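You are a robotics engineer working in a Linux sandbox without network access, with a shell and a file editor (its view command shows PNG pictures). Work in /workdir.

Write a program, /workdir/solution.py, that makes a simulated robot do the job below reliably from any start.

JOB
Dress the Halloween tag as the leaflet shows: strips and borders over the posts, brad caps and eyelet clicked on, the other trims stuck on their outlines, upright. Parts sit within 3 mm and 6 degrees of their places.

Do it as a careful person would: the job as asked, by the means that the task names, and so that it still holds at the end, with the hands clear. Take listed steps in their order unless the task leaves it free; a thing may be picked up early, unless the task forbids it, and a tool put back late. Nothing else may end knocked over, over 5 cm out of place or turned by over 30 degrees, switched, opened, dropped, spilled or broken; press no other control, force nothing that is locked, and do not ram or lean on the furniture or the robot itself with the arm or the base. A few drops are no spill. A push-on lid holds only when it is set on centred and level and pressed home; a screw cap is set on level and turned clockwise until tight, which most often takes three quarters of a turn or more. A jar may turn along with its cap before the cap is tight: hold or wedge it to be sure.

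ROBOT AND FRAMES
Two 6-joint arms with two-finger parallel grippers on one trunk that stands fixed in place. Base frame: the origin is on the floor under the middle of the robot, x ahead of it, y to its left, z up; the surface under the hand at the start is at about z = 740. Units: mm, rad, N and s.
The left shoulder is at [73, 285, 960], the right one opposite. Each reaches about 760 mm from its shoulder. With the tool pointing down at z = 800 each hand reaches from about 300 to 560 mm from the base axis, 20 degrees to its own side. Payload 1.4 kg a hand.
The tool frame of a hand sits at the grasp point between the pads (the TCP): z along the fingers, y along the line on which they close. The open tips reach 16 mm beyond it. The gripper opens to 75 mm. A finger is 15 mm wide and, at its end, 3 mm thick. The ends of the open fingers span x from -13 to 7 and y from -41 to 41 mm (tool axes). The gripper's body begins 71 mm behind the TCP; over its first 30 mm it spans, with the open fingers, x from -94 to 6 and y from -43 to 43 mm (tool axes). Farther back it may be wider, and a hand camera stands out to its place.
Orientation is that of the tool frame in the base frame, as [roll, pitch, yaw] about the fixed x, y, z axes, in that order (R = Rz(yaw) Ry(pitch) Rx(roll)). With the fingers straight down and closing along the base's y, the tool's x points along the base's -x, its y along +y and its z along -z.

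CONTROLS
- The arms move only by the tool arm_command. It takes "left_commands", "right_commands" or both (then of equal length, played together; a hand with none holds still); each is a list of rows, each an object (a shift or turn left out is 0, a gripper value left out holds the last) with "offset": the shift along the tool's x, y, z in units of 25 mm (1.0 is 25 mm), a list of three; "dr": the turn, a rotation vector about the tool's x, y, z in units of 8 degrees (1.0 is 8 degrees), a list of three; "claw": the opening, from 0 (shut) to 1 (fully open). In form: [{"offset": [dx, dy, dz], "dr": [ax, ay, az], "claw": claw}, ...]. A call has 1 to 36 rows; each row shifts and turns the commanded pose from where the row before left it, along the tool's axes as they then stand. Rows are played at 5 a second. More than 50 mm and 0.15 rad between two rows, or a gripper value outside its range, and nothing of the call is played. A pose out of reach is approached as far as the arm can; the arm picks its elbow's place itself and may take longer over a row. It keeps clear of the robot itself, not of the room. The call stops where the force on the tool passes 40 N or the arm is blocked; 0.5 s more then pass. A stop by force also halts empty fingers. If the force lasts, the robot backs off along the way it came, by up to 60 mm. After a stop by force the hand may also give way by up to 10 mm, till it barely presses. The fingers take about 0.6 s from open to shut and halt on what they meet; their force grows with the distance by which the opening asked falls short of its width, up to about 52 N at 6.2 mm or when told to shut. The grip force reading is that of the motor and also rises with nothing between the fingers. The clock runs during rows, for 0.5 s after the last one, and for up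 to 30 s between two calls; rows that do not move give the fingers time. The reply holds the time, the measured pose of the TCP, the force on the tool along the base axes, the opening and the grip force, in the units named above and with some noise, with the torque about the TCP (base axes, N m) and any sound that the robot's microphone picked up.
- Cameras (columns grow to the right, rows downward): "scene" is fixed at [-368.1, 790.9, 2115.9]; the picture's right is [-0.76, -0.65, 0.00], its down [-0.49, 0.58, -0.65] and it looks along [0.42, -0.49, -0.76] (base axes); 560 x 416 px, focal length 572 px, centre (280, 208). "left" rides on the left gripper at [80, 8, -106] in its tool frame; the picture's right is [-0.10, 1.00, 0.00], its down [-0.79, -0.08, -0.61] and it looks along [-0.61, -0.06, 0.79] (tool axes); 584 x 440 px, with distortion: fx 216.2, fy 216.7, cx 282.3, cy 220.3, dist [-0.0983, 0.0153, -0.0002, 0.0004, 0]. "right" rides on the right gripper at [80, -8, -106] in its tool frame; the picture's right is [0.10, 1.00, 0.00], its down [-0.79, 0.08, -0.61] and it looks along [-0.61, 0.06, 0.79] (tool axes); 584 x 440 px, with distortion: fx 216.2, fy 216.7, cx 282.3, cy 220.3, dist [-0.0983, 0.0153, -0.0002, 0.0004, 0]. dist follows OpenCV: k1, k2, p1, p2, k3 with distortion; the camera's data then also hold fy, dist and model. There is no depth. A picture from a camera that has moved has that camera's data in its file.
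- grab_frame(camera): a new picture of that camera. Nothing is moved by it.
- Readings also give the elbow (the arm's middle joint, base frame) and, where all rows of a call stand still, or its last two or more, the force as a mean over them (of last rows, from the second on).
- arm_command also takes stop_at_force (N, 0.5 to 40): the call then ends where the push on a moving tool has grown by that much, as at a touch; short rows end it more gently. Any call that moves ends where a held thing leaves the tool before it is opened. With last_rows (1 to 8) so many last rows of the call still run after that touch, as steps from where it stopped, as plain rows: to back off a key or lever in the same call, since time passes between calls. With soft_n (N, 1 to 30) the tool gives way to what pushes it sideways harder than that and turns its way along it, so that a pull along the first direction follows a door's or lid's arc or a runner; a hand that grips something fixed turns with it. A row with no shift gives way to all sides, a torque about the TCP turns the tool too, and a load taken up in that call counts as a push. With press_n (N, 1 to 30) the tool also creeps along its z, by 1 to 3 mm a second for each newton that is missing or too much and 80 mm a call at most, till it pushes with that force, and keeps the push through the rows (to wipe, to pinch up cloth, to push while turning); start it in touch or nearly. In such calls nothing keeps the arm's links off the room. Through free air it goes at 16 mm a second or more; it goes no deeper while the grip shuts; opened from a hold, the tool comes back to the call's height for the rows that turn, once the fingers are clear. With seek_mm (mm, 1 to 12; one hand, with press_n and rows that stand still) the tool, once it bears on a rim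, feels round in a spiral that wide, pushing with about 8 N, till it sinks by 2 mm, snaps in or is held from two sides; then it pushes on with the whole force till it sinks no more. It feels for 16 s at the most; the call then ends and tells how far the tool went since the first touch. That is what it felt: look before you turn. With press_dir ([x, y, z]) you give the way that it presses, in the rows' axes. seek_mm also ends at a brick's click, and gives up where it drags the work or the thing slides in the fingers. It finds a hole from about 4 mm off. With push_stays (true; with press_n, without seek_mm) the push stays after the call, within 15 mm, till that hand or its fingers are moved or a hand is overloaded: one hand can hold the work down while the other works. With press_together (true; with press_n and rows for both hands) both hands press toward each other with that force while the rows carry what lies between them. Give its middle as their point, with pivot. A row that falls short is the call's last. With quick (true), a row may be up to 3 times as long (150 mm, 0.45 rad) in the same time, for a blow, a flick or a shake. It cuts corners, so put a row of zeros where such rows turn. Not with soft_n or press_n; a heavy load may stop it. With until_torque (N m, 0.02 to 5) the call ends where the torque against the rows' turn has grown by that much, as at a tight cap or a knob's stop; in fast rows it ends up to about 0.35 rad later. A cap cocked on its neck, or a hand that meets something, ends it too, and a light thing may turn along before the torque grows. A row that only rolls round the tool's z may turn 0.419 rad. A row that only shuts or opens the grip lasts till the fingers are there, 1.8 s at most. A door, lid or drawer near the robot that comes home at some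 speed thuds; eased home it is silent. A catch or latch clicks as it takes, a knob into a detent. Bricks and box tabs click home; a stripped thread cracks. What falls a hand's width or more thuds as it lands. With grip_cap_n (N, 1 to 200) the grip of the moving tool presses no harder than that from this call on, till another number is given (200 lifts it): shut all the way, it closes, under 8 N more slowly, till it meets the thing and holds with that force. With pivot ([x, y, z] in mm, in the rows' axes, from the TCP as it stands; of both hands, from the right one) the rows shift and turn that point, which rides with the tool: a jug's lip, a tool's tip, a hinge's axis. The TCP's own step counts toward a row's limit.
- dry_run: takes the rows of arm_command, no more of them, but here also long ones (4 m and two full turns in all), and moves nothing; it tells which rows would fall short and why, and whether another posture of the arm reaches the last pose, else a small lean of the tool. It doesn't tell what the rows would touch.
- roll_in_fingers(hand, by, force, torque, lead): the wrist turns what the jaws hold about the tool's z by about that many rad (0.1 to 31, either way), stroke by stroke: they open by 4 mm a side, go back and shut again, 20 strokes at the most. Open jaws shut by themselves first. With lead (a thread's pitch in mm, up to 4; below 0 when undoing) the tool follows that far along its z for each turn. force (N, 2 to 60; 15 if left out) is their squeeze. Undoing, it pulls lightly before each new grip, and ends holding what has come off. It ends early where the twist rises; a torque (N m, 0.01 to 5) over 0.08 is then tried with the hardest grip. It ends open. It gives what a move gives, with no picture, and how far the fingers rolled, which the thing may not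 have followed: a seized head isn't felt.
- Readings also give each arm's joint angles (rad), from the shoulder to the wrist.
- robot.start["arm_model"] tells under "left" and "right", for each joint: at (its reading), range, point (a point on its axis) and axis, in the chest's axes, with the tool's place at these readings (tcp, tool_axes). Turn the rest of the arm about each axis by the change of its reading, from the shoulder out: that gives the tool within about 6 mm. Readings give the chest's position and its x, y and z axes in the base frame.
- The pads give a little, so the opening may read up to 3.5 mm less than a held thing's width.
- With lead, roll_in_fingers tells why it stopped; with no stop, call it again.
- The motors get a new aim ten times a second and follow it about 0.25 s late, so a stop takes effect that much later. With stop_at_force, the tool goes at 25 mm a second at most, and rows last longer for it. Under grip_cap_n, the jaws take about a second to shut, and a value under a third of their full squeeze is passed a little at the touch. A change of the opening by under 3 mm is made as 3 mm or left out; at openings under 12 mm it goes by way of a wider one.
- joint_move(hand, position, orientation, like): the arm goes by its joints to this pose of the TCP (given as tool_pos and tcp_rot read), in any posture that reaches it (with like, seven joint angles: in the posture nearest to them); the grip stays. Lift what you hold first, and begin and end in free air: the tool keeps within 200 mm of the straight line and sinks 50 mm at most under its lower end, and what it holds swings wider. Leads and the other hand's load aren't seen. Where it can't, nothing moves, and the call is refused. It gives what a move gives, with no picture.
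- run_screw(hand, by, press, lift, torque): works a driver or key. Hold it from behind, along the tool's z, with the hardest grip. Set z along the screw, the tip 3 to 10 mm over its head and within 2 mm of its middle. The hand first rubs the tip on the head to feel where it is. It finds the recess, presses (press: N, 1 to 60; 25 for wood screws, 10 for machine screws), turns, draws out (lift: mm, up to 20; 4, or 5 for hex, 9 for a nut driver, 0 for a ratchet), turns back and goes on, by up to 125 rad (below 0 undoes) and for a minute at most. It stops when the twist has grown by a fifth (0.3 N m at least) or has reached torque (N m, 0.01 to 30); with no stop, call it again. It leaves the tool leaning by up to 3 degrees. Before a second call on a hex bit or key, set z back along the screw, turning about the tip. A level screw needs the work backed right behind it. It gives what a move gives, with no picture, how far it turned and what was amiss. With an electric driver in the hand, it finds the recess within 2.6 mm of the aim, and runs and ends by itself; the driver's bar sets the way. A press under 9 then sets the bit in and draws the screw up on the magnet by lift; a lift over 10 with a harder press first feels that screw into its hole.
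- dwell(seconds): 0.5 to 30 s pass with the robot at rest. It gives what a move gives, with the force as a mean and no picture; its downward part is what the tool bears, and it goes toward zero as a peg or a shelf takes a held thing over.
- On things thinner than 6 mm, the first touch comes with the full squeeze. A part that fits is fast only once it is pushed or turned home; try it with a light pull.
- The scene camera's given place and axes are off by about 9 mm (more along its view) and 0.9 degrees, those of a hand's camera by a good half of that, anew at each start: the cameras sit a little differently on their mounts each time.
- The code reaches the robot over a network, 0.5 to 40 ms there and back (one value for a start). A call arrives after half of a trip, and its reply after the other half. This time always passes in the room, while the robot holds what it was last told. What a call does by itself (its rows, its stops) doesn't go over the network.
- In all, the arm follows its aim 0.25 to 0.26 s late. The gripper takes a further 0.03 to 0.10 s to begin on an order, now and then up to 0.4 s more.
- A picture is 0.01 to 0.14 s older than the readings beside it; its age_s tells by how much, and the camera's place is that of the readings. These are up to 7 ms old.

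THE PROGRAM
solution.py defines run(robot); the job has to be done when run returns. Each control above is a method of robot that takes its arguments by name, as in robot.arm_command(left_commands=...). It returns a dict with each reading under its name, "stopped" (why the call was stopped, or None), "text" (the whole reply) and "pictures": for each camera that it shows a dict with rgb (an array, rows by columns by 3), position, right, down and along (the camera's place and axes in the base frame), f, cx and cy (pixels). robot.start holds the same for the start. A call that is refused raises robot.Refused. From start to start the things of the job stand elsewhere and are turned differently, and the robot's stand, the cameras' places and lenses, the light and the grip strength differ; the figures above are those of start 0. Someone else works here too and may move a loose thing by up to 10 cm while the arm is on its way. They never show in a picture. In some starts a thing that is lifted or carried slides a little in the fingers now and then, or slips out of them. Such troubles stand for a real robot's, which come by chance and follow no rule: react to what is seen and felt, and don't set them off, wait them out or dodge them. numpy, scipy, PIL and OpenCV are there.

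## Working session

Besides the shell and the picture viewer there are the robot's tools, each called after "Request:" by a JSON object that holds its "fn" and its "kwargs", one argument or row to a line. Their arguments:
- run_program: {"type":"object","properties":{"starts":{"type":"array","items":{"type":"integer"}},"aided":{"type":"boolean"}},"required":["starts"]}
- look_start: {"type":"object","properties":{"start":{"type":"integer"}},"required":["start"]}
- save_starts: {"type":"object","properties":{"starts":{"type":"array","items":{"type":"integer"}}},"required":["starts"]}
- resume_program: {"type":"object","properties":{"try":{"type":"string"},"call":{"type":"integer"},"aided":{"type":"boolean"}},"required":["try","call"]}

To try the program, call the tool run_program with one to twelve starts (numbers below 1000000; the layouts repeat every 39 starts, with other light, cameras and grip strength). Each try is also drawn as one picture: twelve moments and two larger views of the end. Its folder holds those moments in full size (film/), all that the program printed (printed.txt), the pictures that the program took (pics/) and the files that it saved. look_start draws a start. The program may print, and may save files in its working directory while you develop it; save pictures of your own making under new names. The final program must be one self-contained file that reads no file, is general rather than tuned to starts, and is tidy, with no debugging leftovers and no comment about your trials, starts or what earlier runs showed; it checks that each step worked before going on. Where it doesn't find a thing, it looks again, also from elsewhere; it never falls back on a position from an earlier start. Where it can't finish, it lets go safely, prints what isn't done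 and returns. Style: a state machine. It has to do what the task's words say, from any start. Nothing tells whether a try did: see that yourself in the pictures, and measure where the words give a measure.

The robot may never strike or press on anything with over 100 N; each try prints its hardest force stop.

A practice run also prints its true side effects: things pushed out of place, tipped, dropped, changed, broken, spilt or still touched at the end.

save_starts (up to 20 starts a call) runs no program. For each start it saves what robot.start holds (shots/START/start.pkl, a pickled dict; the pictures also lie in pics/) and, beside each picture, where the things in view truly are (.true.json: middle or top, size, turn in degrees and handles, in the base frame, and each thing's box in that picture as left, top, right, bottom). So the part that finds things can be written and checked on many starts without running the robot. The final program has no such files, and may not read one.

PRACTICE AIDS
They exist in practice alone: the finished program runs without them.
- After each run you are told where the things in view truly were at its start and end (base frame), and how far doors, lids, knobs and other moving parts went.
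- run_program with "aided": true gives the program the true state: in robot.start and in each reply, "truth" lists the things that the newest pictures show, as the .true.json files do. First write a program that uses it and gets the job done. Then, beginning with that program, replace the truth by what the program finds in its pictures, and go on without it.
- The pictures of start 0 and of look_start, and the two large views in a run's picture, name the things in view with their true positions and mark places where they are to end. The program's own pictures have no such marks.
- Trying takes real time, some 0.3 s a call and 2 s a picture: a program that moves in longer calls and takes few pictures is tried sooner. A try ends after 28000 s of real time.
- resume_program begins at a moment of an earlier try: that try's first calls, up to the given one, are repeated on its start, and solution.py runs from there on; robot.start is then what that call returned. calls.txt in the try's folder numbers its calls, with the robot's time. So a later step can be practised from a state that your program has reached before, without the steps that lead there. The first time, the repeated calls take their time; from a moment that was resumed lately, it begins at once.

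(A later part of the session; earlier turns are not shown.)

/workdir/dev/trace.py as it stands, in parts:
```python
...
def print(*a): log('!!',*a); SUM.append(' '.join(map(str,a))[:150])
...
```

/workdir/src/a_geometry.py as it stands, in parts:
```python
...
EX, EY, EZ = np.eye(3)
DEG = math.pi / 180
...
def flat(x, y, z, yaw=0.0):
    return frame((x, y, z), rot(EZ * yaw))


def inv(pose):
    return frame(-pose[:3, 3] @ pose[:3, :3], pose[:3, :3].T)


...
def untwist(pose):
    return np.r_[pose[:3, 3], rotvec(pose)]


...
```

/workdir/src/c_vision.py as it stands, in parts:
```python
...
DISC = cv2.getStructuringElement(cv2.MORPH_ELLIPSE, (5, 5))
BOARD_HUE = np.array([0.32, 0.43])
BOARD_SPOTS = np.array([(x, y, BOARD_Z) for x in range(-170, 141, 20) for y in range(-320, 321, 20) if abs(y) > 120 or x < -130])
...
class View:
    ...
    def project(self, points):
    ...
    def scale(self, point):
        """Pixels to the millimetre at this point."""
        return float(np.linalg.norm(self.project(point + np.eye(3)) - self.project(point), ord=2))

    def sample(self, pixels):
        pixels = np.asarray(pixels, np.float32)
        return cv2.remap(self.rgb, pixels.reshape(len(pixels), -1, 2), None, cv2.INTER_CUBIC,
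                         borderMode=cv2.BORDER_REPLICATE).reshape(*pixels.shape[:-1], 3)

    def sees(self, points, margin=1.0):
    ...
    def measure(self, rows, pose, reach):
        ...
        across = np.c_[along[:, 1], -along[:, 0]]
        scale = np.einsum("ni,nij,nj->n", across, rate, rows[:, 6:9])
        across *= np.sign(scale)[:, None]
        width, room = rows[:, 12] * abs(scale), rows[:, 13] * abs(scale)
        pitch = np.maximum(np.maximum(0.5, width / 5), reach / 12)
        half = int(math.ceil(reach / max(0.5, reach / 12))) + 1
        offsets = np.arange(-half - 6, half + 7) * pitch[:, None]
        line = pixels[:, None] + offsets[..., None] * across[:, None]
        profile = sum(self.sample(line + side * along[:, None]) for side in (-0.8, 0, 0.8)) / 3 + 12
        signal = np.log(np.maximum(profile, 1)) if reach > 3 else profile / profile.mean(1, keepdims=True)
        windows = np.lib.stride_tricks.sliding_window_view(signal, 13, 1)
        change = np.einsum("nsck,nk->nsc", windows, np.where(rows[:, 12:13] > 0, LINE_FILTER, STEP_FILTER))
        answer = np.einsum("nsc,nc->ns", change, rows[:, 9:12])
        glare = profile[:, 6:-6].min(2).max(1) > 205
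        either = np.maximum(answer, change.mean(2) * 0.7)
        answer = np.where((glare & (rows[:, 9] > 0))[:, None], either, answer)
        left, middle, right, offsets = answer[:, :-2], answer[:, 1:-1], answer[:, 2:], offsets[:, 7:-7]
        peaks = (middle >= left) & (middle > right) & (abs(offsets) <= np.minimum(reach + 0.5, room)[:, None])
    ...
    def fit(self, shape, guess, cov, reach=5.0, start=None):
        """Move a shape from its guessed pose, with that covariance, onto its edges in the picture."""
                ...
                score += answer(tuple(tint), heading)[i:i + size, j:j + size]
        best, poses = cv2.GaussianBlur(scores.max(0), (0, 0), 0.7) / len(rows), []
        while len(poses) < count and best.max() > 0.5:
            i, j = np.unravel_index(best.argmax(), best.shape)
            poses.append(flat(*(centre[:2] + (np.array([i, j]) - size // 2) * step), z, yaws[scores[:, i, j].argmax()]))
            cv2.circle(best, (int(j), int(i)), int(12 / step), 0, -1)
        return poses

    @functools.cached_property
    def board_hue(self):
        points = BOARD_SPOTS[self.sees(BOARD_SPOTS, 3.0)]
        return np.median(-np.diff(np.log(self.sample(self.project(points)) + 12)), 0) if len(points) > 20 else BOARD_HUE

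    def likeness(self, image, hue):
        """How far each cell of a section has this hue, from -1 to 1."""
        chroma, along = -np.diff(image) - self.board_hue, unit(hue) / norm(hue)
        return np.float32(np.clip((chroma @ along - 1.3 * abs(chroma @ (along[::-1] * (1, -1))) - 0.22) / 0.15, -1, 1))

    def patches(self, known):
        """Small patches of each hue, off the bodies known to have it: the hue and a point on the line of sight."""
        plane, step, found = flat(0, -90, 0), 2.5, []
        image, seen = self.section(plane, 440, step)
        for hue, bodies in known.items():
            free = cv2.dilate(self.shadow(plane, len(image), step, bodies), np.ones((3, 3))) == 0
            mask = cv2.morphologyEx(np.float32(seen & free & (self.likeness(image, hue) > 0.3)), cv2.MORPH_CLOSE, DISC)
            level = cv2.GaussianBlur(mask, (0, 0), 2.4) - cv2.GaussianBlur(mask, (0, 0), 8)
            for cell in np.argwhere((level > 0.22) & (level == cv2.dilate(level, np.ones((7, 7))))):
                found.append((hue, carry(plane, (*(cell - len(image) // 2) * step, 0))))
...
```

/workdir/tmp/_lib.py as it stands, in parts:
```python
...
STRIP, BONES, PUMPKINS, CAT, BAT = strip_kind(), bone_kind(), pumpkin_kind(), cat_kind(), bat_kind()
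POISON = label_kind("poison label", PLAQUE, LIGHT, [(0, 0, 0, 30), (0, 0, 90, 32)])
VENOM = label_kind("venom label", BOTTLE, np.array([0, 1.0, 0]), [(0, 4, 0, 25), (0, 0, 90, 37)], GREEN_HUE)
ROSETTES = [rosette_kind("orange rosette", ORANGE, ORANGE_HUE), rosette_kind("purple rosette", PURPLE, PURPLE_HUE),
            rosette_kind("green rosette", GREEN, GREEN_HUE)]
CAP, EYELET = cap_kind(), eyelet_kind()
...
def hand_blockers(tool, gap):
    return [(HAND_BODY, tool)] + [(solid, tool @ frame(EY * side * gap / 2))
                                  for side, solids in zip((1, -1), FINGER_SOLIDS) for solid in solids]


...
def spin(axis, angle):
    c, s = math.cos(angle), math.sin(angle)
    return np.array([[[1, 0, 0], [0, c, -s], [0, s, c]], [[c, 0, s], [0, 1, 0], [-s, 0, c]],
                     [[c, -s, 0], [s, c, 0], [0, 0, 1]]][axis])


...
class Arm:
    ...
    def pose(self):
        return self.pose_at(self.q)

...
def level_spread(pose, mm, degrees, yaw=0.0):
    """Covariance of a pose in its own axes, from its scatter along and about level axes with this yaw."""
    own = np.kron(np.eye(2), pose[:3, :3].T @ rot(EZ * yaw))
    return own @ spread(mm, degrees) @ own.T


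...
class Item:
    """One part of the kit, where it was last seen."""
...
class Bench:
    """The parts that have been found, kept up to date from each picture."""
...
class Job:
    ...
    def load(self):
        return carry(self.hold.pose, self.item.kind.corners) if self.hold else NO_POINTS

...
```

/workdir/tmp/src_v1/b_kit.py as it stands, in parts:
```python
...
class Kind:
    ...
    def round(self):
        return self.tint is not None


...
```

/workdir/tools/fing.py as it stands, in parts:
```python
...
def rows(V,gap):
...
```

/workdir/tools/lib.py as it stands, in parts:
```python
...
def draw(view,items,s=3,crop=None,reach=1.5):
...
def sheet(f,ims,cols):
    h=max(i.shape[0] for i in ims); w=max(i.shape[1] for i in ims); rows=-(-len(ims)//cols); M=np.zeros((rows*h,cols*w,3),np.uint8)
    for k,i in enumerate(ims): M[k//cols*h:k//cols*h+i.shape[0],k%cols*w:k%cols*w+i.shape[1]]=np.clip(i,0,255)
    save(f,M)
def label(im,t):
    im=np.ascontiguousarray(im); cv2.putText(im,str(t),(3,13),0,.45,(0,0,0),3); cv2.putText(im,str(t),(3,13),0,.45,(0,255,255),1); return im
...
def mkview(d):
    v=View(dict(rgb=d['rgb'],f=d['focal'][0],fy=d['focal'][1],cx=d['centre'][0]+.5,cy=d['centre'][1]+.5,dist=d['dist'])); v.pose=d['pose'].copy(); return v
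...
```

```bash
cd /workdir; sed -n 150,420p runs/030_start0/trace.txt | grep -v steer | cut -c1-150 | head -210
```

```text
   look #162 r tag=0.88/491 d[ 0.6  0.5 -0.1] tool [-13.3 -49.9  42.1] -1/20/0
     confirm True strip [-12.2 -51.5   2.8] lean 1 yaw -1 TRUE-est [ 0.2  0.5 -3.3] yaw -90 tilt 0
[162 t195 r249 c12] GRIP 
   look #169 r tag=0.86/449 d[-0.3  1.6  0.5] tool [-14.2 -51.1  19.3] -1/26/0
     fit strip 0.63/0.34/85 moved [ 1.3  0.1 -0.3] -> [-10.9 -51.4   2.5] lean 0.9 yaw -0.9
!! Setback in grip: the fingers have not closed on the strip
[170 t205 r259 c12] RECOVER 
[172 t208 r261 c12] CHOOSE eye(-123,-298,91) gre(4,-269,0) bra(-56,-158,0)
[172 t208 r262 c13] APPROACH strip right at [-13.3 -51.5  18.4] -1/-18/0 gap 28 cost 6.7 to POSTS [-12. -50.   0.]
   look #175 r tag=0.92/437 d[-0.4  1.1 -0.5] tool [-12.6 -50.   41.8] -1/-18/0
     confirm True strip [-11.1 -51.    2.8] lean 1 yaw -1 TRUE-est [-1.  -0.  -3.3] yaw -90 tilt 0
[175 t214 r269 c13] GRIP 
   look #178 r tag=0.92/413 d[-0.3  0.2 -0.3] tool [-12.4 -51.6  18.8] -1/-18/0
     fit strip 0.52/0.45/58 moved [ 0.4  0.6 -0. ] -> [-10.7 -50.4   2.7] lean 1.0 yaw -0.0
   look #182 r tag=0.93/421 d[-0.8 -0.1 -1. ] tool [-13.5 -50.6  36.7] -1/-19/0
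     fit strip 0.64/0.54/50 moved [-0.3 -0.2  0.1] -> [-12.1 -50.9  20.7] lean 0.2 yaw -0.3
     hold True [-6.3 -0.2 14.7] anchors [  75.8  -51.4   21.  -100.1  -50.4   20.4] gap 13.1 TRUE-est [ 0.2 -0.1 -1.2] yaw -90 tilt 0
[182 t224 r285 c14] CARRY 
   look #185 r tag=0.91/416 d[0.8 0.1 0.7] tool [-11.9 -49.2  40.3] -1/-19/0
     fit strip 0.62/0.51/48 moved [-0.   0.1  0. ] -> [-10.6 -49.3  24.3] lean 0.3 yaw -0.1
     hold True [-6.3 -0.1 14.7] anchors [ 77.4 -49.5  24.8 -98.6 -49.1  23.9] gap 13.1 TRUE-est [-0.4 -0.7 -1.8] yaw -90 tilt 0
[185 t227 r291 c14] SEAT goal [-12.  -50.    1.5] -1/-19/0 open 21
   look #191 r tag=0.91/407 d[-0.3  0.2 -0.5] tool [-13.3 -49.9  26.5] -1/-19/0
     fit strip 0.74/0.69/59 moved [-0.  -0.2  0. ] -> [-12.  -50.2  10.6] lean 0.1 yaw -0.5
     hold True [-6.3 -0.3 14.7] anchors [  76.   -51.    10.7 -100.   -49.4   10.5] gap 13.1 TRUE-est [ 0.   0.2 -2.1] yaw -90 tilt 0
   look #199 r tag=0.91/402 d[ 0.2 -0.2 -0. ] tool [-13.4 -49.8  17.9] -1/-19/0
     fit strip 0.63/0.60/50 moved [ 0. -0.  0.] -> [-12.1 -50.4   2. ] lean 0.4 yaw -0.6
     hold True [-6.3 -0.4 14.6] anchors [  75.9  -51.3    1.7 -100.1  -49.4    2.3] gap 13.1 TRUE-est [ 0.1  0.4 -1.5] yaw -90 tilt 0
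[199 t242 r314 c14] RELEASE 
[203 t247 r319 c14] CHECK 
   look #204 r tag=0.92/429 d[-0.2 -0.3 -0.8] tool [-13.7 -50.5  46.4] -1/-19/-1
     fit strip 0.69/0.69/92 moved [1.5 0.9 1.4] -> [-10.5 -49.1   1.4] lean 2.6 yaw 0.6
     fault strip 1.79 TRUE-est [-0.6 -0.9 -1.9] yaw -90 tilt 0
   look #207 r tag=0.91/358 d[0.1 0.4 0. ] tool [-33.9 -77.1  60.2] 37/-10/0
     fit strip 0.72/0.66/111 moved [-1.1 -2.5  2.2] -> [-11.6 -51.6   3.5] lean 4.0 yaw 0.8
     fault strip 2.48 TRUE-est [ 0.5  1.5 -4. ] yaw -90 tilt 0
!! The strip is not right; taking it again.
[207 t250 r323 c14] CHOOSE eye(-123,-298,91) gre(4,-269,0) bra(-105,-206,0) bra(-102,-148,0) ora(-6,-180,0)
[207 t250 r324 c14] APPROACH strip right at [-12.4 -50.8  19.1] 1/-20/-3 gap 28 cost 7.3 to POSTS [-12. -50.   0.]
   look #210 r tag=0.92/410 d[-0.2  0.1 -0.1] tool [-13.  -49.4  41.2] 1/-19/-3
     confirm True strip [-10.7 -50.    3.1] lean 1 yaw -1 TRUE-est [-0.3 -0.  -3.6] yaw -90 tilt 0
[210 t254 r328 c15] GRIP 
   look #214 r tag=0.92/415 d[-1.   1.1 -0.4] tool [-11.5 -50.1  18.6] -1/-18/0
     fit strip 0.58/0.53/64 moved [0.2 0.  0.1] -> [-10.5 -49.9   3.2] lean 0.6 yaw -0.1
!! Setback in grip: the fingers have not closed on the strip
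[215 t262 r334 c15] RECOVER 
[217 t264 r336 c15] CHOOSE eye(-123,-298,91) gre(4,-269,0) bra(-57,-158,0)
[217 t264 r337 c16] APPROACH strip right at [-16.6 -49.9  17.6] -1/47/0 gap 28 cost 9.1 to POSTS [-12. -50.   0.]
   look #220 r tag=0.80/433 d[1.2 0.6 1. ] tool [-15.8 -48.8  39.8] -1/47/0
     confirm True strip [-12.3 -49.3   0.3] lean 0 yaw 0 TRUE-est [ 1.3 -0.7 -0.8] yaw -90 tilt 0
[220 t271 r346 c19] APPROACH strip right at [-11.8 -49.3  16.2] 0/0/0 gap 28 cost 11.5 to POSTS [-12. -50.   0.]
   look #223 r tag=0.91/468 d[-1.   0.8  0.2] tool [-13.8 -48.4  37.1] 1/0/0
     confirm True strip [-12.3 -49.3   0.5] lean 0 yaw 1 TRUE-est [ 1.3 -0.7 -1. ] yaw -90 tilt 0
[223 t279 r354 c20] GRIP 
   look #227 r tag=0.89/426 d[-0.3  0.3  0.3] tool [-11.5 -48.2  16.5] 0/0/0
     fit strip 0.71/0.54/99 moved [ 0.6 -0.  -0.2] -> [-11.7 -49.3   0.3] lean 0.5 yaw 0.6
   look #231 r tag=0.90/428 d[-0.  -0.5 -0.1] tool [-13.3 -50.3  35.4] 1/0/-1
     fit strip 0.62/0.50/68 moved [1.  0.1 1.5] -> [-12.7 -50.3  20.8] lean 0.7 yaw 0.1
     hold True [-0.8  0.1 14.6] anchors [  75.3  -50.2   19.8 -100.7  -50.5   21.7] gap 13.3 TRUE-est [-0.3  0.3 -0.3] yaw -90 tilt 0
[231 t289 r370 c20] CARRY 
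   look #234 r tag=0.89/440 d[-0.  -0.2  0.3] tool [-13.  -50.   36.9] 0/0/0
     fit strip 0.60/0.50/65 moved [ 0.2 -0.1  0.5] -> [-12.  -50.1  22.8] lean 0.5 yaw -0.2
     hold True [-1.  -0.  14.1] anchors [  76.   -50.5   22.  -100.   -49.7   23.6] gap 13.3 TRUE-est [-0.   1.1 -1.3] yaw -90 tilt 0
[234 t293 r376 c20] SEAT goal [-12.  -50.    1.5] 0/1/0 open 21
   look #237 r tag=0.89/424 d[ 0.7 -0.9  0.1] tool [-12.7 -50.6  27.4] 0/0/-1
     fit strip 0.62/0.51/70 moved [-0.1  0.5  0.1] -> [-11.7 -50.3  13.4] lean 0.4 yaw 0.3
     hold True [-0.9  0.5 14. ] anchors [ 76.3 -49.9  13.1 -99.7 -50.7  13.6] gap 13.3 TRUE-est [-0.3  0.3 -0.9] yaw -90 tilt 0
   look #241 r tag=0.89/411 d[-0.2 -0.5  0.2] tool [-13.1 -49.8  16.5] 0/1/0
     fit strip 0.72/0.69/81 moved [-0.   0.3  0.1] -> [-12.3 -49.6   2.8] lean 0.3 yaw 0.5
     hold True [-0.9  0.8 13.9] anchors [  75.7  -48.9    2.7 -100.3  -50.3    3. ] gap 13.3 TRUE-est [-0.7 -0.4 -1.3] yaw -90 tilt 1
[241 t300 r391 c20] RELEASE 
[245 t306 r399 c20] CHECK 
   look #246 r tag=0.91/473 d[ 0.2 -0.5 -0.2] tool [-16.4 -52.1  44.2] 0/0/-1
     fit strip 0.61/0.45/95 moved [-0.4  0.5  0.7] -> [-12.4 -49.5   0.7] lean 0.4 yaw 0.4
     fault strip 0.31 TRUE-est [-0.6 -0.5 -1.2] yaw -90 tilt 0
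[246 t306 r401 c20] CHOOSE eye(-123,-298,91) gre(4,-269,0) bra(-103,-148,0) bra(-57,-158,0)
[246 t306 r401 c20] APPROACH strip left at [  0.  105.   17.1] 0/0/0 gap 28 cost 2.8 to POSTS [-12.  50.   0.]
   look #251 l tag=0.91/475 d[ 0.4  0.9 -0. ] tool [ -0.9 106.5  38.8] 0/0/0
     confirm True strip [ -0.  104.7   3.5] lean 0 yaw 0 TRUE-est [ 0.   0.3 -1. ] yaw -90 tilt 0
[251 t314 r411 c21] GRIP 
   look #254 l tag=0.89/434 d[-0.6  0.2 -0.1] tool [ -0.8 104.9  17.5] 0/0/0
     fit strip 0.70/0.68/86 moved [ 0.2 -0.9  0.1] -> [  0.2 103.8   3.6] lean 0.6 yaw -0.5
   look #258 l tag=0.91/498 d[-0.   0.7 -0.5] tool [ -1.2 105.3  37.4] 0/-1/0
     fit strip 0.54/0.39/53 moved [ 1.1 -0.2 -0.4] -> [  0.8 105.2  23. ] lean 2.7 yaw -0.1
     hold True [-2.1 -0.2 14.4] anchors [ 88.7 105.   18.8 -87.1 105.4  27.1] gap 13.6 TRUE-est [0.2 0.8 0.5] yaw -90 tilt 0
[258 t323 r429 c21] CARRY 
   look #261 l tag=0.90/325 d[-0.5 -0.6  0.4] tool [-15.4  48.9  38.8] 0/2/0
     fit strip 0.60/0.49/59 moved [ 0.  -0.  -0.5] -> [-12.8  48.6  24. ] lean 1.1 yaw 0.1
     hold True [-2.1 -0.2 14.9] anchors [  75.1   48.7   22.3 -100.8   48.5   25.7] gap 13.6 TRUE-est [-0.2  0.4  1.5] yaw -90 tilt 2
[261 t327 r437 c21] SEAT goal [-12.   50.    1.5] 0/3/0 open 21
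   look #263 l tag=0.89/333 d[0.1 0.1 0.3] tool [-14.2  50.6  28.7] 0/3/0
     fit strip 0.48/0.49/48 moved [-0.   0.1 -0.1] -> [-11.4  50.4  13.8] lean 0.2 yaw 0.1
     hold True [-2.  -0.2 15. ] anchors [ 76.6  50.6  13.5 -99.4  50.2  14.1] gap 13.6 TRUE-est [-0.6  0.6  1.7] yaw -90 tilt 3
   look #266 l tag=0.86/313 d[0.3 0.9 0.1] tool [-14.7  49.6  19.1] 0/3/0
     fit strip 0.41/0.39/45 moved [-0.1 -0.4 -0.1] -> [-11.7  49.9   4.3] lean 0.2 yaw -0.2
     hold False [-2.  -0.2 15. ] anchors [ 76.4  50.6   4.2 -99.6  50.1   4.5] gap 13.6 TRUE-est [-0.4  0.6  1.1] yaw -90 tilt 3
[266 t333 r454 c21] RELEASE 
[270 t339 r461 c21] CHECK 
   look #271 l tag=0.90/395 d[-0.4  0.2 -0.6] tool [-16.2  51.8  47.4] 0/2/0
     fit strip 0.65/0.49/101 moved [ 0.1 -1.   0.9] -> [-11.9  49.    0.9] lean 1.5 yaw -0.5
     fault strip 0.69 TRUE-est [-0.1  0.9 -1.4] yaw -90 tilt 0
   look #274 l tag=0.95/310 d[ 1.3 -0.3 -0.1] tool [-36.   79.3  59.1] -41/-10/0
     fit strip 0.69/0.62/95 moved [0.6 2.4 2. ] -> [-11.3  51.5   3. ] lean 2.7 yaw -0.7
     fault strip 2.17 TRUE-est [-0.8 -1.4 -3.5] yaw -90 tilt 0
!! The strip is not right; taking it again.
[274 t342 r467 c21] CHOOSE 
[274 t342 r467 c21] APPROACH strip left at [-10.7  51.1  17.1] -1/-2/1 gap 28 cost 2.5 to POSTS [-12.  50.   0.]
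   look #277 l tag=0.91/379 d[-1.4 -0.6  0. ] tool [-13.   49.8  40. ] -1/-2/2
     confirm True strip [-11.5  49.1   2.7] lean 1 yaw -1 TRUE-est [-0.6  0.9 -3.2] yaw -90 tilt 0
[277 t346 r472 c22] GRIP 
   look #280 l tag=0.88/335 d[0.4 0.7 0.2] tool [-11.7  48.6  17.3] -1/-2/0
     fit strip 0.72/0.62/89 moved [ 0.2  0.1 -0.1] -> [-11.3  49.2   2.6] lean 2.0 yaw -0.6
   look #284 l tag=0.90/326 d[ 0.1 -0.4 -0.4] tool [-11.   49.   36.2] -1/-1/0
     fit strip 0.42/0.33/42 moved [ 0.5 -0.4 -0.8] -> [-10.1  48.6  20.9] lean 2.6 yaw -0.6
     hold False [-0.7  0.  14.6] anchors [ 77.4  48.2  19.6 -98.6  49.9  23.8] gap 13.2 TRUE-est [-0.4  1.  -1.2] yaw -90 tilt 0
[284 t355 r490 c22] CARRY 
   look #287 l tag=0.88/350 d[0.7 1.1 0.2] tool [-12.5  51.5  37.8] 0/0/0
     fit strip 0.61/0.58/53 moved [0.4 0.2 0.4] -> [-11.3  51.7  23.6] lean 0.4 yaw 0.4
     hold True [-1.2  0.2 14.2] anchors [ 76.6  52.4  24.1 -99.3  51.   23.1] gap 13.2 TRUE-est [-0.6  0.3 -1.1] yaw -89 tilt 1
[287 t358 r497 c22] SEAT goal [-12.   50.    1.5] 0/-1/0 open 21
   look #289 l tag=0.89/331 d[0.5 0.5 0.4] tool [-12.1  50.6  28.3] 0/0/0
     fit strip 0.59/0.52/50 moved [-0.  -0.5  0.1] -> [-11.   50.3  14.2] lean 0.3 yaw -0.1
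     hold True [-1.2 -0.3 14.1] anchors [ 77.   50.1  14.6 -99.   50.5  13.8] gap 13.2 TRUE-est [-1.   0.7 -1.7] yaw -90 tilt 1
   look #292 l tag=0.89/314 d[-0.4 -0.3  0.1] tool [-12.8  50.6  17.2] 0/0/0
     fit strip 0.63/0.62/52 moved [-0.1 -0.4  0.1] -> [-12.2  49.4   3.2] lean 0.2 yaw -0.5
     hold True [-1.1 -0.7 14. ] anchors [  75.7   48.7    3.6 -100.2   50.2    2.9] gap 13.2 TRUE-est [-0.7  1.6 -1.7] yaw -90 tilt 1
[292 t364 r513 c22] RELEASE 
[296 t370 r520 c22] CHECK 
   look #297 l tag=0.90/385 d[ 0.2  0.  -0.7] tool [-15.2  51.7  44.8] 0/-1/0
     fit strip 0.75/0.69/116 moved [-0.4 -0.4  2.9] -> [-12.4  49.6   2.9] lean 1.6 yaw -0.5
     fault strip 1.77 TRUE-est [-0.7  1.4 -3.4] yaw -90 tilt 0
   look #300 l tag=0.96/320 d[ 0.7 -0.8 -0.2] tool [-36.5  77.4  60.3] -41/-10/0
     fit strip 0.59/0.53/79 moved [1.3 2.4 2.2] -> [-11.1  52.    5.1] lean 4.6 yaw -1.5
     fault strip 3.77 TRUE-est [-2.  -1.  -5.6] yaw -90 tilt 0
!! The strip is not right; taking it again.
[300 t373 r526 c22] CHOOSE eye(-123,-298,91) gre(4,-269,0) bra(-103,-148,0) bra(-57,-158,0) ora(-6,-180,0)
[300 t373 r526 c22] APPROACH strip left at [-10.1  52.5  19.2] -1/-4/-2 gap 28 cost 2.5 to POSTS [-12.  50.   0.]
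   look #303 l tag=0.90/369 d[-0.1  0.2  0.2] tool [-12.6  52.   39.7] -2/-4/-2
     confirm True strip [-13.   50.9   0.6] lean 0 yaw 1 TRUE-est [ 0.   0.1 -1.1] yaw -90 tilt 0
[303 t376 r532 c23] GRIP 
   look #310 l tag=0.87/326 d[-0.3  0.1 -0. ] tool [-12.3  50.8  17.7] 1/0/0
     fit strip 0.68/0.65/94 moved [0.7 0.1 0.1] -> [-12.4  51.    0.7] lean 0.8 yaw 0.7
   look #318 l tag=0.88/338 d[-0.1  0.3 -0.4] tool [-13.2  50.9  35.6] 1/-1/0
     fit strip 0.68/0.62/76 moved [ 0.2 -0.9  0. ] -> [-13.6  50.   18.5] lean 2.2 yaw -0.0
     hold True [ 0.2 -0.9 17.1] anchors [  74.3   50.    15.1 -101.5   50.1   21.8] gap 13.2 TRUE-est [-0.5  1.   0. ] yaw -89 tilt 3
[318 t393 r560 c23] CARRY 
   look #321 l tag=0.90/339 d[-0.   0.2  0.4] tool [-10.8  50.   40.8] 1/2/0
     fit strip 0.54/0.44/58 moved [0.  0.3 0.1] -> [-10.4  49.4  23.9] lean 0.5 yaw 0.3
     hold True [ 0.2 -0.7 17. ] anchors [ 77.6  49.8  23.9 -98.4  49.   23.8] gap 13.2 TRUE-est [-0.6  1.6  0.6] yaw -89 tilt 1
[321 t396 r566 c23] SEAT goal [-12.   50.    1.5] 1/2/1 open 21
   look #323 l tag=0.89/332 d[0.3 0.4 0.3] tool [-12.3  50.7  30.7] 1/2/1
     fit strip 0.68/0.60/75 moved [-0.  -0.3  0. ] -> [-12.   49.9  13.8] lean 0.1 yaw -0.1
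     hold True [ 0.2 -0.9 16.9] anchors [  76.    49.8   13.6 -100.    50.1   14. ] gap 13.2 TRUE-est [0.  1.1 0.7] yaw -89 tilt 1
   look #325 l tag=0.87/315 d[-0.4  0.3  0.2] tool [-11.8  49.5  20.4] 1/2/1
     fit strip 0.60/0.60/67 moved [0.  0.  0.1] -> [-11.8  49.    3.8] lean 0.4 yaw -0.3
     hold True [ 0.2 -0.9 16.9] anchors [ 76.2  48.6   4.3 -99.8  49.5   3.2] gap 13.2 TRUE-est [-0.2  1.   0.7] yaw -90 tilt 1
[325 t402 r581 c23] RELEASE 
[329 t407 r588 c23] CHECK 
   look #330 l tag=0.89/382 d[-0.8 -0.6 -0.4] tool [-13.5  50.8  49.5] 1/1/1
     fit strip 0.76/0.72/111 moved [-0.2 -0.7  2. ] -> [-12.2  49.3   2. ] lean 1.5 yaw -0.4
     fault strip 1.15 TRUE-est [ 0.2  0.7 -2.5] yaw -90 tilt 0
   look #333 l tag=0.95/330 d[1.1 0.1 0. ] tool [-35.6  78.5  61.2] -41/-10/0
     fit strip 0.58/0.52/80 moved [1.  2.4 1.9] -> [-11.2  51.7   3.9] lean 3.1 yaw -0.9
     fault strip 2.77 TRUE-est [-0.9 -1.7 -4.3] yaw -90 tilt 0
!! The strip is not right; taking it again.
[333 t410 r593 c23] CHOOSE 
[333 t410 r593 c23] APPROACH strip left at [-10.5  51.9  17.9] -1/-3/-1 gap 28 cost 2.5 to POSTS [-12.  50.   0.]
   look #336 l tag=0.90/368 d[-0.9 -0.5 -0.2] tool [-12.4  51.4  38.7] -1/-3/-1
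     confirm True strip [-11.6  49.5   2.8] lean 2 yaw -1 TRUE-est [-0.4  0.6 -3.3] yaw -90 tilt 0
[336 t414 r598 c24] GRIP 
   look #343 l tag=0.86/331 d[0.5 1.1 0.3] tool [-10.5  49.9  18.8] 0/-2/0
     fit strip 0.71/0.59/98 moved [ 0.1 -0.  -0.1] -> [-11.5  49.4   2.7] lean 0.9 yaw -0.5
!! Setback in grip: the fingers have not closed on the strip
[348 t428 r612 c24] RECOVER 
[350 t431 r615 c24] CHOOSE 
[350 t431 r615 c24] APPROACH strip left at [-12.1  49.4  18.6] -1/20/0 gap 28 cost 4.8 to POSTS [-12.  50.   0.]
   look #353 l tag=0.87/390 d[0.5 0.3 0.2] tool [-11.3  49.5  40.7] 0/20/0
     confirm True strip [-11.2  48.9  -0. ] lean 0 yaw -0 TRUE-est [-0.8  1.1 -0.5] yaw -90 tilt 0
[353 t434 r620 c25] GRIP 
   look #360 l tag=0.85/338 d[-0.8 -0.4  0.2] tool [-10.   48.2  17.5] 0/8/0
     fit strip 0.83/0.81/113 moved [-0.8  0.2  0.4] -> [-12.   49.2   0.3] lean 0.2 yaw -0.4
   call 367 [] stopped in row 5 (left hand): the held thing left the tool; the commanded pose is now the measured one
!! Setback in grip: stopped in row 5 (left hand): the held thing left the tool; the commanded pose is now the measured one
[367 t451 r643 c25] RECOVER 
[370 t455 r645 c25] CHOOSE 
[370 t455 r645 c25] SEARCH 
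   look #373 l tag=0.81/340 d[-0.3 -0.3 -0.2] tool [-51.6  43.5  53.6] 18/-10/0
[373 t457 r649 c25] CHOOSE 
[373 t457 r649 c25] SEARCH 
   look #376 l tag=0.89/338 d[-0.3  0.2 -0.5] tool [-46.7  61.   54. ] 21/-10/0
[376 t459 r652 c25] CHOOSE 
[376 t459 r652 c25] SEARCH 
   look #379 l tag=0.81/42 d[0.7 1.  0.1] tool [-187.2   73.9   56.7] 3/-10/0
[379 t462 r655 c25] CHOOSE 
[379 t462 r655 c25] SEARCH 
   look #382 l tag=0.93/250 d[-1.6 -1.4  0.6] tool [80.2 44.8 46.5] 30/5/0
[382 t466 r659 c25] CHOOSE 
[382 t466 r659 c25] SEARCH 
   look #387 r tag=0.94/107 d[-0.5 -0.5 -0.1] tool [  -0.6 -136.1   53.9] 90/-10/1
[387 t477 r670 c26] CHOOSE eye(-123,-298,91) gre(4,-269,0) bra(-106,-207,0)
[387 t477 r670 c26] SEARCH 
   look #392 l tag=0.88/212 d[ 0.9  2.  -0.4] tool [-40.4 209.3  54.2] 44/-10/0
[392 t487 r680 c26] CHOOSE 
[392 t487 r680 c26] SEARCH 
   look #395 l tag=None tool [-188.8  -88.8   55.9] -9/-10/0
[395 t491 r686 c26] CHOOSE 
[395 t491 r686 c26] SEARCH 
   look #400 r tag=0.90/344 d[-0.1 -1.1 -0.3] tool [ 108.1 -147.8   44.4] 52/5/0
[400 t502 r697 c26] CHOOSE eye(-123,-298,91) gre(4,-269,0) bra(-106,-207,0) ora(-6,-181,0)
[400 t502 r697 c26] SEARCH 
```

```bash
cd /workdir; cat > tools/rp.py <<'EOF'
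from lib import *
KINDS={k.name:k for k in (STRIP,BONES,PUMPKINS,CAT,BAT,POISON,VENOM,*ROSETTES,CAP,EYELET)}
class Run:
    def __init__(s,name):
        s.dir=sorted(glob.glob(f'/workdir/runs/{name}*'))[0]; s.V=pickle.load(open(s.dir+'/views.pkl','rb'))
        P=[p for p in sorted(glob.glob(s.dir+'/pics/*.png'),key=lambda p:int(p.split('/')[-1].split('_')[0])) if '/000_' not in p]
        for v,p in zip(s.V,P): v['png']=p; assert v['side'] in p,(p,v['n'])
        s.N={v['n']:v for v in s.V}
    def view(s,n):
        d=s.N[n]; v=mkview(dict(d,rgb=cv2.imread(d['png'])[...,::-1])); v.anchored=d['anchored']
        v.tool=v.pose@inv(d['mount']); v.blockers=hand_blockers(v.tool,d['gap']); v.d=d
        v.bench=Bench(); v.bench.items=[Item(KINDS[k],p.copy(),placed=pl) for k,p,pl in d['items']]
        return v
    def shown(s,n,scale=3,crop=None):
        v=s.view(n); f=v.d['fits']
        it=[(KINDS[k].shape,p) for k,p,sc,c in f[-1:]]
        return label(draw(v,it,scale,crop),'%d %s'%(n,v.d['state']))
def ytr(T):
    y=T[:3,1]; roll=math.asin(y[2]); yaw=math.atan2(-y[0],y[1]); M=(spin(2,yaw)@spin(0,roll)).T@T[:3,:3]; return '%d/%d/%d'%(round(yaw/DEG),round(math.atan2(M[0,2],-M[2,2])/DEG),round(roll/DEG))
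EOF
cd tools; python -c "
from rp import *
R=Run('030'); print(len(R.V))
ims=[]
for n in (114,117):
    v=R.view(n); ims+= [draw(v,[(STRIP.shape,flat(-12,-50,0))],3,(150,20,420,330))]
sheet('/workdir/tmp/a.png',ims,2)
"
```

```text
168
```

View /workdir/tmp/a.png

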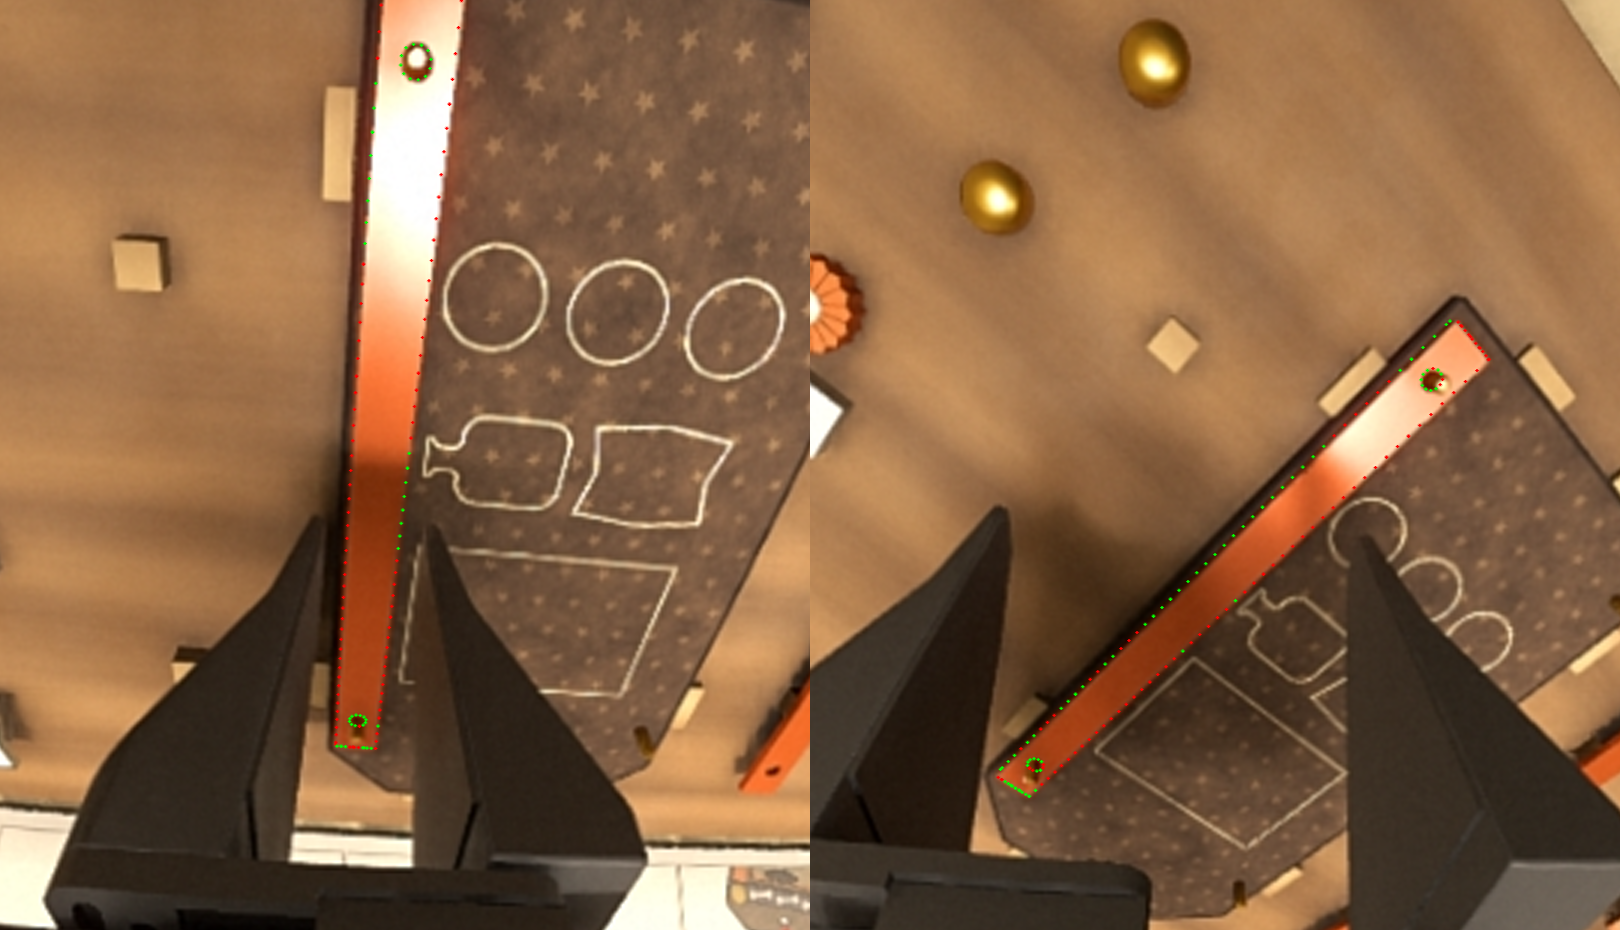

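```bash
cd /workdir/tools; python -c "
from rp import *
R=Run('030')
np.set_printoptions(precision=0,suppress=True,linewidth=220)
def prof(n,x,y0,z,sg):
    v=R.view(n); ys=y0+sg*np.arange(-3,3.1,.4); P=np.c_[np.full(len(ys),x),ys,np.full(len(ys),z)]
    c=sum(v.sample(v.project(P+EX*k)[None])[0] for k in (-2,-1,0,1,2))/5
    print(n,x,y0,'px/mm %.1f'%v.scale(P[7]));print(c.T); Y=c@(.299,.587,.114); print(Y, '\n',c[:,0]-Y,'\n',c[:,2]-Y)
prof(114,-30,-43,3,1);prof(114,-30,-57,3,-1);prof(117,-30,-43,3,1);prof(117,-30,-57,3,-1);prof(92,-30,-98,6,1);prof(92,20,-112,6,-1)
"
```

```text
114 -30 -43 px/mm 1.4
[[241. 241. 241. 241. 241. 240. 235. 217. 175. 132. 105.  93.  89.  90.  91.  91.]
 [110. 110. 110. 110. 111. 115. 118. 113.  90.  66.  56.  57.  60.  64.  66.  67.]
 [ 49.  48.  48.  49.  51.  56.  64.  65.  50.  34.  31.  37.  43.  48.  50.  50.]]
[142. 142. 142. 142. 143. 146. 147. 139. 111.  82.  68.  66.  67.  70.  72.  72.] 
 [99. 99. 99. 99. 98. 95. 88. 78. 64. 50. 37. 28. 22. 20. 19. 19.] 
 [-93. -94. -94. -94. -92. -90. -83. -74. -61. -48. -36. -28. -24. -22. -22. -22.]
114 -30 -57 px/mm 1.4
[[234. 233. 233. 232. 232. 224. 204. 170. 139. 105.  84.  64.  57.  60.  77. 100.]
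 [105. 105. 105. 106. 110. 110. 103.  88.  74.  59.  50.  40.  36.  39.  54.  73.]
 [ 46.  45.  46.  48.  54.  59.  57.  50.  42.  36.  32.  26.  23.  26.  37.  53.]]
[137. 136. 136. 137. 140. 138. 128. 108.  89.  70.  58.  46.  41.  44.  59.  79.] 
 [97. 97. 96. 95. 92. 85. 76. 62. 49. 35. 26. 19. 16. 16. 18. 21.] 
 [-91. -91. -91. -89. -86. -79. -71. -58. -47. -34. -26. -19. -17. -18. -22. -25.]
117 -30 -43 px/mm 1.1
[[184. 184. 184. 183. 182. 179. 169. 149. 122.  97.  77.  66.  63.  62.  63.  64.]
 [ 79.  79.  79.  80.  83.  85.  84.  74.  59.  45.  36.  35.  38.  41.  44.  45.]
 [ 33.  34.  34.  36.  40.  44.  46.  41.  30.  20.  16.  17.  22.  26.  30.  32.]]
[105. 105. 105. 106. 108. 109. 105.  93.  75.  57.  46.  42.  43.  46.  48.  49.] 
 [79. 79. 79. 77. 75. 70. 64. 56. 48. 39. 31. 24. 19. 17. 15. 14.] 
 [-72. -71. -71. -70. -68. -64. -59. -52. -45. -37. -30. -25. -22. -20. -18. -18.]
117 -30 -57 px/mm 1.2
[[192. 192. 193. 193. 191. 183. 165. 137. 105.  79.  65.  63.  61.  56.  48.  40.]
 [ 83.  83.  85.  87.  89.  87.  79.  62.  43.  30.  28.  35.  40.  38.  33.  27.]
 [ 36.  37.  39.  42.  45.  46.  42.  30.  16.   8.  10.  20.  27.  27.  23.  17.]]
[110. 111. 112. 114. 114. 111. 100.  81.  58.  42.  37.  41.  45.  42.  36.  30.] 
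 [82. 82. 81. 79. 77. 72. 65. 56. 46. 37. 28. 21. 17. 13. 11. 10.] 
 [-74. -74. -73. -72. -69. -65. -59. -51. -42. -34. -27. -22. -18. -15. -13. -12.]
92 -30 -98 px/mm 1.6
[[244. 244. 245. 245. 244. 242. 237. 220. 188. 161. 149. 144. 144. 144. 145. 146.]
 [121. 122. 123. 123. 124. 126. 129. 124. 108.  97.  96.  98. 101. 102. 103. 103.]
 [ 61.  62.  63.  63.  65.  68.  74.  74.  64.  58.  61.  65.  69.  70.  70.  70.]]
[151. 151. 152. 153. 153. 154. 155. 147. 127. 112. 108. 108. 110. 111. 112. 112.] 
 [93. 93. 93. 92. 91. 88. 82. 73. 61. 50. 41. 36. 34. 33. 33. 34.] 
 [-90. -90. -90. -89. -88. -86. -81. -73. -63. -54. -47. -43. -41. -41. -41. -42.]
92 20 -112 px/mm 1.3
[[109. 109. 109. 110. 110. 110. 103.  90.  72.  58.  47.  44.  44.  43.  45.  46.]
 [ 39.  39.  40.  41.  42.  45.  45.  39.  30.  24.  21.  22.  25.  26.  27.  28.]
 [  7.   7.   7.   8.  11.  15.  17.  13.   8.   5.   4.   6.   9.  11.  12.  13.]]
[56. 56. 57. 58. 59. 61. 59. 51. 40. 32. 27. 27. 29. 29. 31. 32.] 
 [52. 53. 52. 52. 51. 48. 44. 39. 32. 26. 20. 17. 15. 14. 14. 14.] 
 [-50. -50. -50. -49. -48. -46. -42. -37. -32. -27. -23. -21. -19. -19. -19. -19.]
```

```bash
cd /workdir; python - <<'EOF'
import re
p='src/c_vision.py'; s=open(p).read()
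s=s.replace('''BOARD_HUE = np''','''LUMA = np.float32([0.299, 0.587, 0.114])
BOARD_HUE = np''')
s=s.replace('''    def sample(self, pixels):
        pixels = np.asarray(pixels, np.float32)
        return cv2.remap(self.rgb, pixels.reshape(len(pixels), -1, 2), None, cv2.INTER_CUBIC,
                         borderMode=cv2.BORDER_REPLICATE).reshape(*pixels.shape[:-1], 3)
''','''    @functools.cached_property
    def layers(self):
        """The colours, and what must be added to make the brightness as blurred as the camera makes the hues."""
        luma = self.rgb @ LUMA
        return np.dstack([self.rgb, cv2.GaussianBlur(luma, (0, 0), SOFT) - luma])

    def sample(self, pixels, soft=False):
        pixels = np.asarray(pixels, np.float32)
        values = cv2.remap(self.layers, pixels.reshape(len(pixels), -1, 2), None, cv2.INTER_CUBIC,
                           borderMode=cv2.BORDER_REPLICATE).reshape(*pixels.shape[:-1], 4)
        return values[..., :3] + values[..., 3:] * soft
''')
s=s.replace('''        profile = sum(self.sample(line + side * along[:, None]) for side in (-0.8, 0, 0.8)) / 3 + 12
''','''        hue_only = abs(rows[:, 9:12].sum(1))[:, None, None] < 0.1
        profile = sum(self.sample(line + side * along[:, None], hue_only) for side in (-0.8, 0, 0.8)) / 3 + 12
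''')
s=s.replace("LUMA = np","SOFT = 1.2\nLUMA = np")
open(p,'w').write(s)
EOF
cd tools; cat > s1.py <<'EOF'
from rp import *
import lib
R=Run('030')
cases=[(n,flat(-12,-50,0)) for n in (114,117,120,143,146,149,152,162,175,204,207,210,220,223,246)]+[(n,flat(-12,50,0)) for n in (271,274,277,297,300,303,330,333,336,353)]+[(92,flat(0,-105,3)),(251,flat(0,105,3)),(22,flat(0,-105,3)),(25,flat(0,-105,3)),(5,flat(0,105,3)),(8,flat(0,105,3)),(55,flat(0,-105,3)),(64,flat(0,-105,3)),(75,flat(0,105,3)),(78,flat(0,105,3))]
for soft in (0.01,1.0,1.3,1.6):
    lib.SOFT=soft; out=[]
    for n,T in cases:
        v=R.view(n); f=v.fit(STRIP.shape,T,level_spread(T,(2,2,1.5),2.5),5)
        e=untwist(inv(T)@f.pose)*(1,1,1,57.3,57.3,57.3); out.append([*e,f.score,f.weakest])
        if soft==1.3: print(n,ytr(v.tool),np.array(out[-1]))
    out=np.array(out); print('soft',soft,'mean',out.mean(0),'rms',np.sqrt((out**2).mean(0)))
EOF
python s1.py
```

```text
soft 0.01 mean [ 0.1   0.08  1.38 -0.15  0.82 -0.12  0.7   0.65] rms [0.79 0.82 1.87 1.72 1.37 0.49 0.71 0.66]
soft 1.0 mean [ 0.15 -0.03  1.07  0.13  0.45  0.01  0.82  0.77] rms [0.43 0.26 1.22 0.9  0.64 0.16 0.82 0.78]
114 0/0/0 [ 0.33  0.1   1.74  0.08  0.88 -0.14  0.83  0.73]
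117 37/-10/0 [ 0.06  0.29  0.44 -0.54  0.   -0.13  0.81  0.78]
120 1/-1/-4 [ 0.46  0.15  0.99 -0.44  0.55 -0.14  0.85  0.82]
143 -1/7/3 [-0.02 -0.03  1.03 -1.36  0.5  -0.13  0.94  0.93]
146 37/-10/0 [-0.22  0.37  0.09 -1.51 -0.19 -0.23  0.79  0.76]
149 0/0/0 [-1.65  0.05  2.22  0.11  0.24 -0.17  0.84  0.82]
152 -1/0/0 [ 0.01  0.03  1.44  0.72  0.73 -0.17  0.79  0.79]
162 -1/20/0 [-0.14 -0.29  1.3   0.42  0.48 -0.11  0.92  0.76]
175 -1/-18/0 [ 0.43 -0.35  0.62  0.54  0.63 -0.04  0.85  0.84]
204 -1/-19/-1 [0.51 0.4  0.44 0.58 0.36 0.06 0.86 0.86]
207 37/-10/0 [ 0.16  0.44  0.63 -0.68  0.15  0.14  0.79  0.79]
210 1/-19/-3 [ 0.9   0.39  2.47 -0.08 -0.33 -0.01  0.76  0.74]
220 -1/47/0 [-0.   -0.2   2.24  0.67 -1.31 -0.09  0.87  0.75]
223 1/0/0 [ 0.5  -0.15  1.29  0.89  0.83  0.04  0.84  0.8 ]
246 0/0/-1 [-0.28 -0.34  1.85  0.59  0.88 -0.14  0.83  0.74]
271 0/2/0 [ 0.11 -0.03  1.5   1.38  0.64  0.04  0.81  0.64]
274 -41/-10/0 [ 0.1  -0.34  0.25  0.62 -0.2   0.14  0.93  0.88]
277 -1/-2/2 [ 0.57 -0.17  1.25 -1.    0.81  0.03  0.85  0.85]
297 0/-1/0 [-0.34  0.28  1.76  1.09  0.8   0.12  0.83  0.8 ]
300 -41/-10/0 [-0.38  0.07  0.43  0.27  0.07  0.13  0.95  0.94]
303 -2/-4/-2 [-0.17  0.19  1.06 -0.16  0.64  0.12  0.86  0.84]
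330 1/1/1 [-0.06  0.15  2.34 -0.5   1.11  0.12  0.86  0.83]
333 -41/-10/0 [-0.11 -0.23  0.17  0.49 -0.22  0.22  0.92  0.91]
336 -1/-3/-1 [0.29 0.12 1.17 0.98 0.69 0.05 0.84 0.83]
353 0/20/0 [0.75 0.03 0.69 1.28 0.34 0.14 0.92 0.82]
92 0/0/0 [ 0.08 -0.    1.2   0.29  0.68 -0.06  0.85  0.84]
251 0/0/0 [ 0.04 -0.29  1.04  0.45  0.42  0.05  0.89  0.87]
22 10/-5/0 [ 0.42  0.07 -0.13 -1.11  0.19 -0.01  0.91  0.89]
25 85/5/0 [ 0.35  0.11 -0.09  0.31  0.08  0.06  0.97  0.96]
5 -10/-5/0 [ 0.33 -0.25 -0.27  1.   -0.02  0.05  0.83  0.75]
8 -85/5/0 [ 0.43 -0.21 -0.35 -0.36  0.04 -0.11  0.95  0.94]
55 31/-10/0 [-0.06  0.17 -0.52 -0.21 -0.47 -0.24  0.81  0.55]
64 22/5/0 [ 0.22 -0.45  0.34  1.47  0.4   0.51  0.74  0.67]
75 -39/-10/0 [-0.07 -0.12  0.08 -1.02 -0.79  0.19  0.7   0.39]
78 -29/5/0 [ 0.28 -0.09  0.02 -0.63  0.44 -0.12  0.68  0.6 ]
soft 1.3 mean [ 0.11 -0.    0.88  0.13  0.29  0.    0.85  0.79] rms [0.44 0.24 1.19 0.79 0.58 0.15 0.85 0.8 ]
soft 1.6 mean [0.08 0.   0.72 0.1  0.23 0.02 0.85 0.78] rms [0.47 0.29 1.14 1.11 0.56 0.19 0.85 0.79]
```

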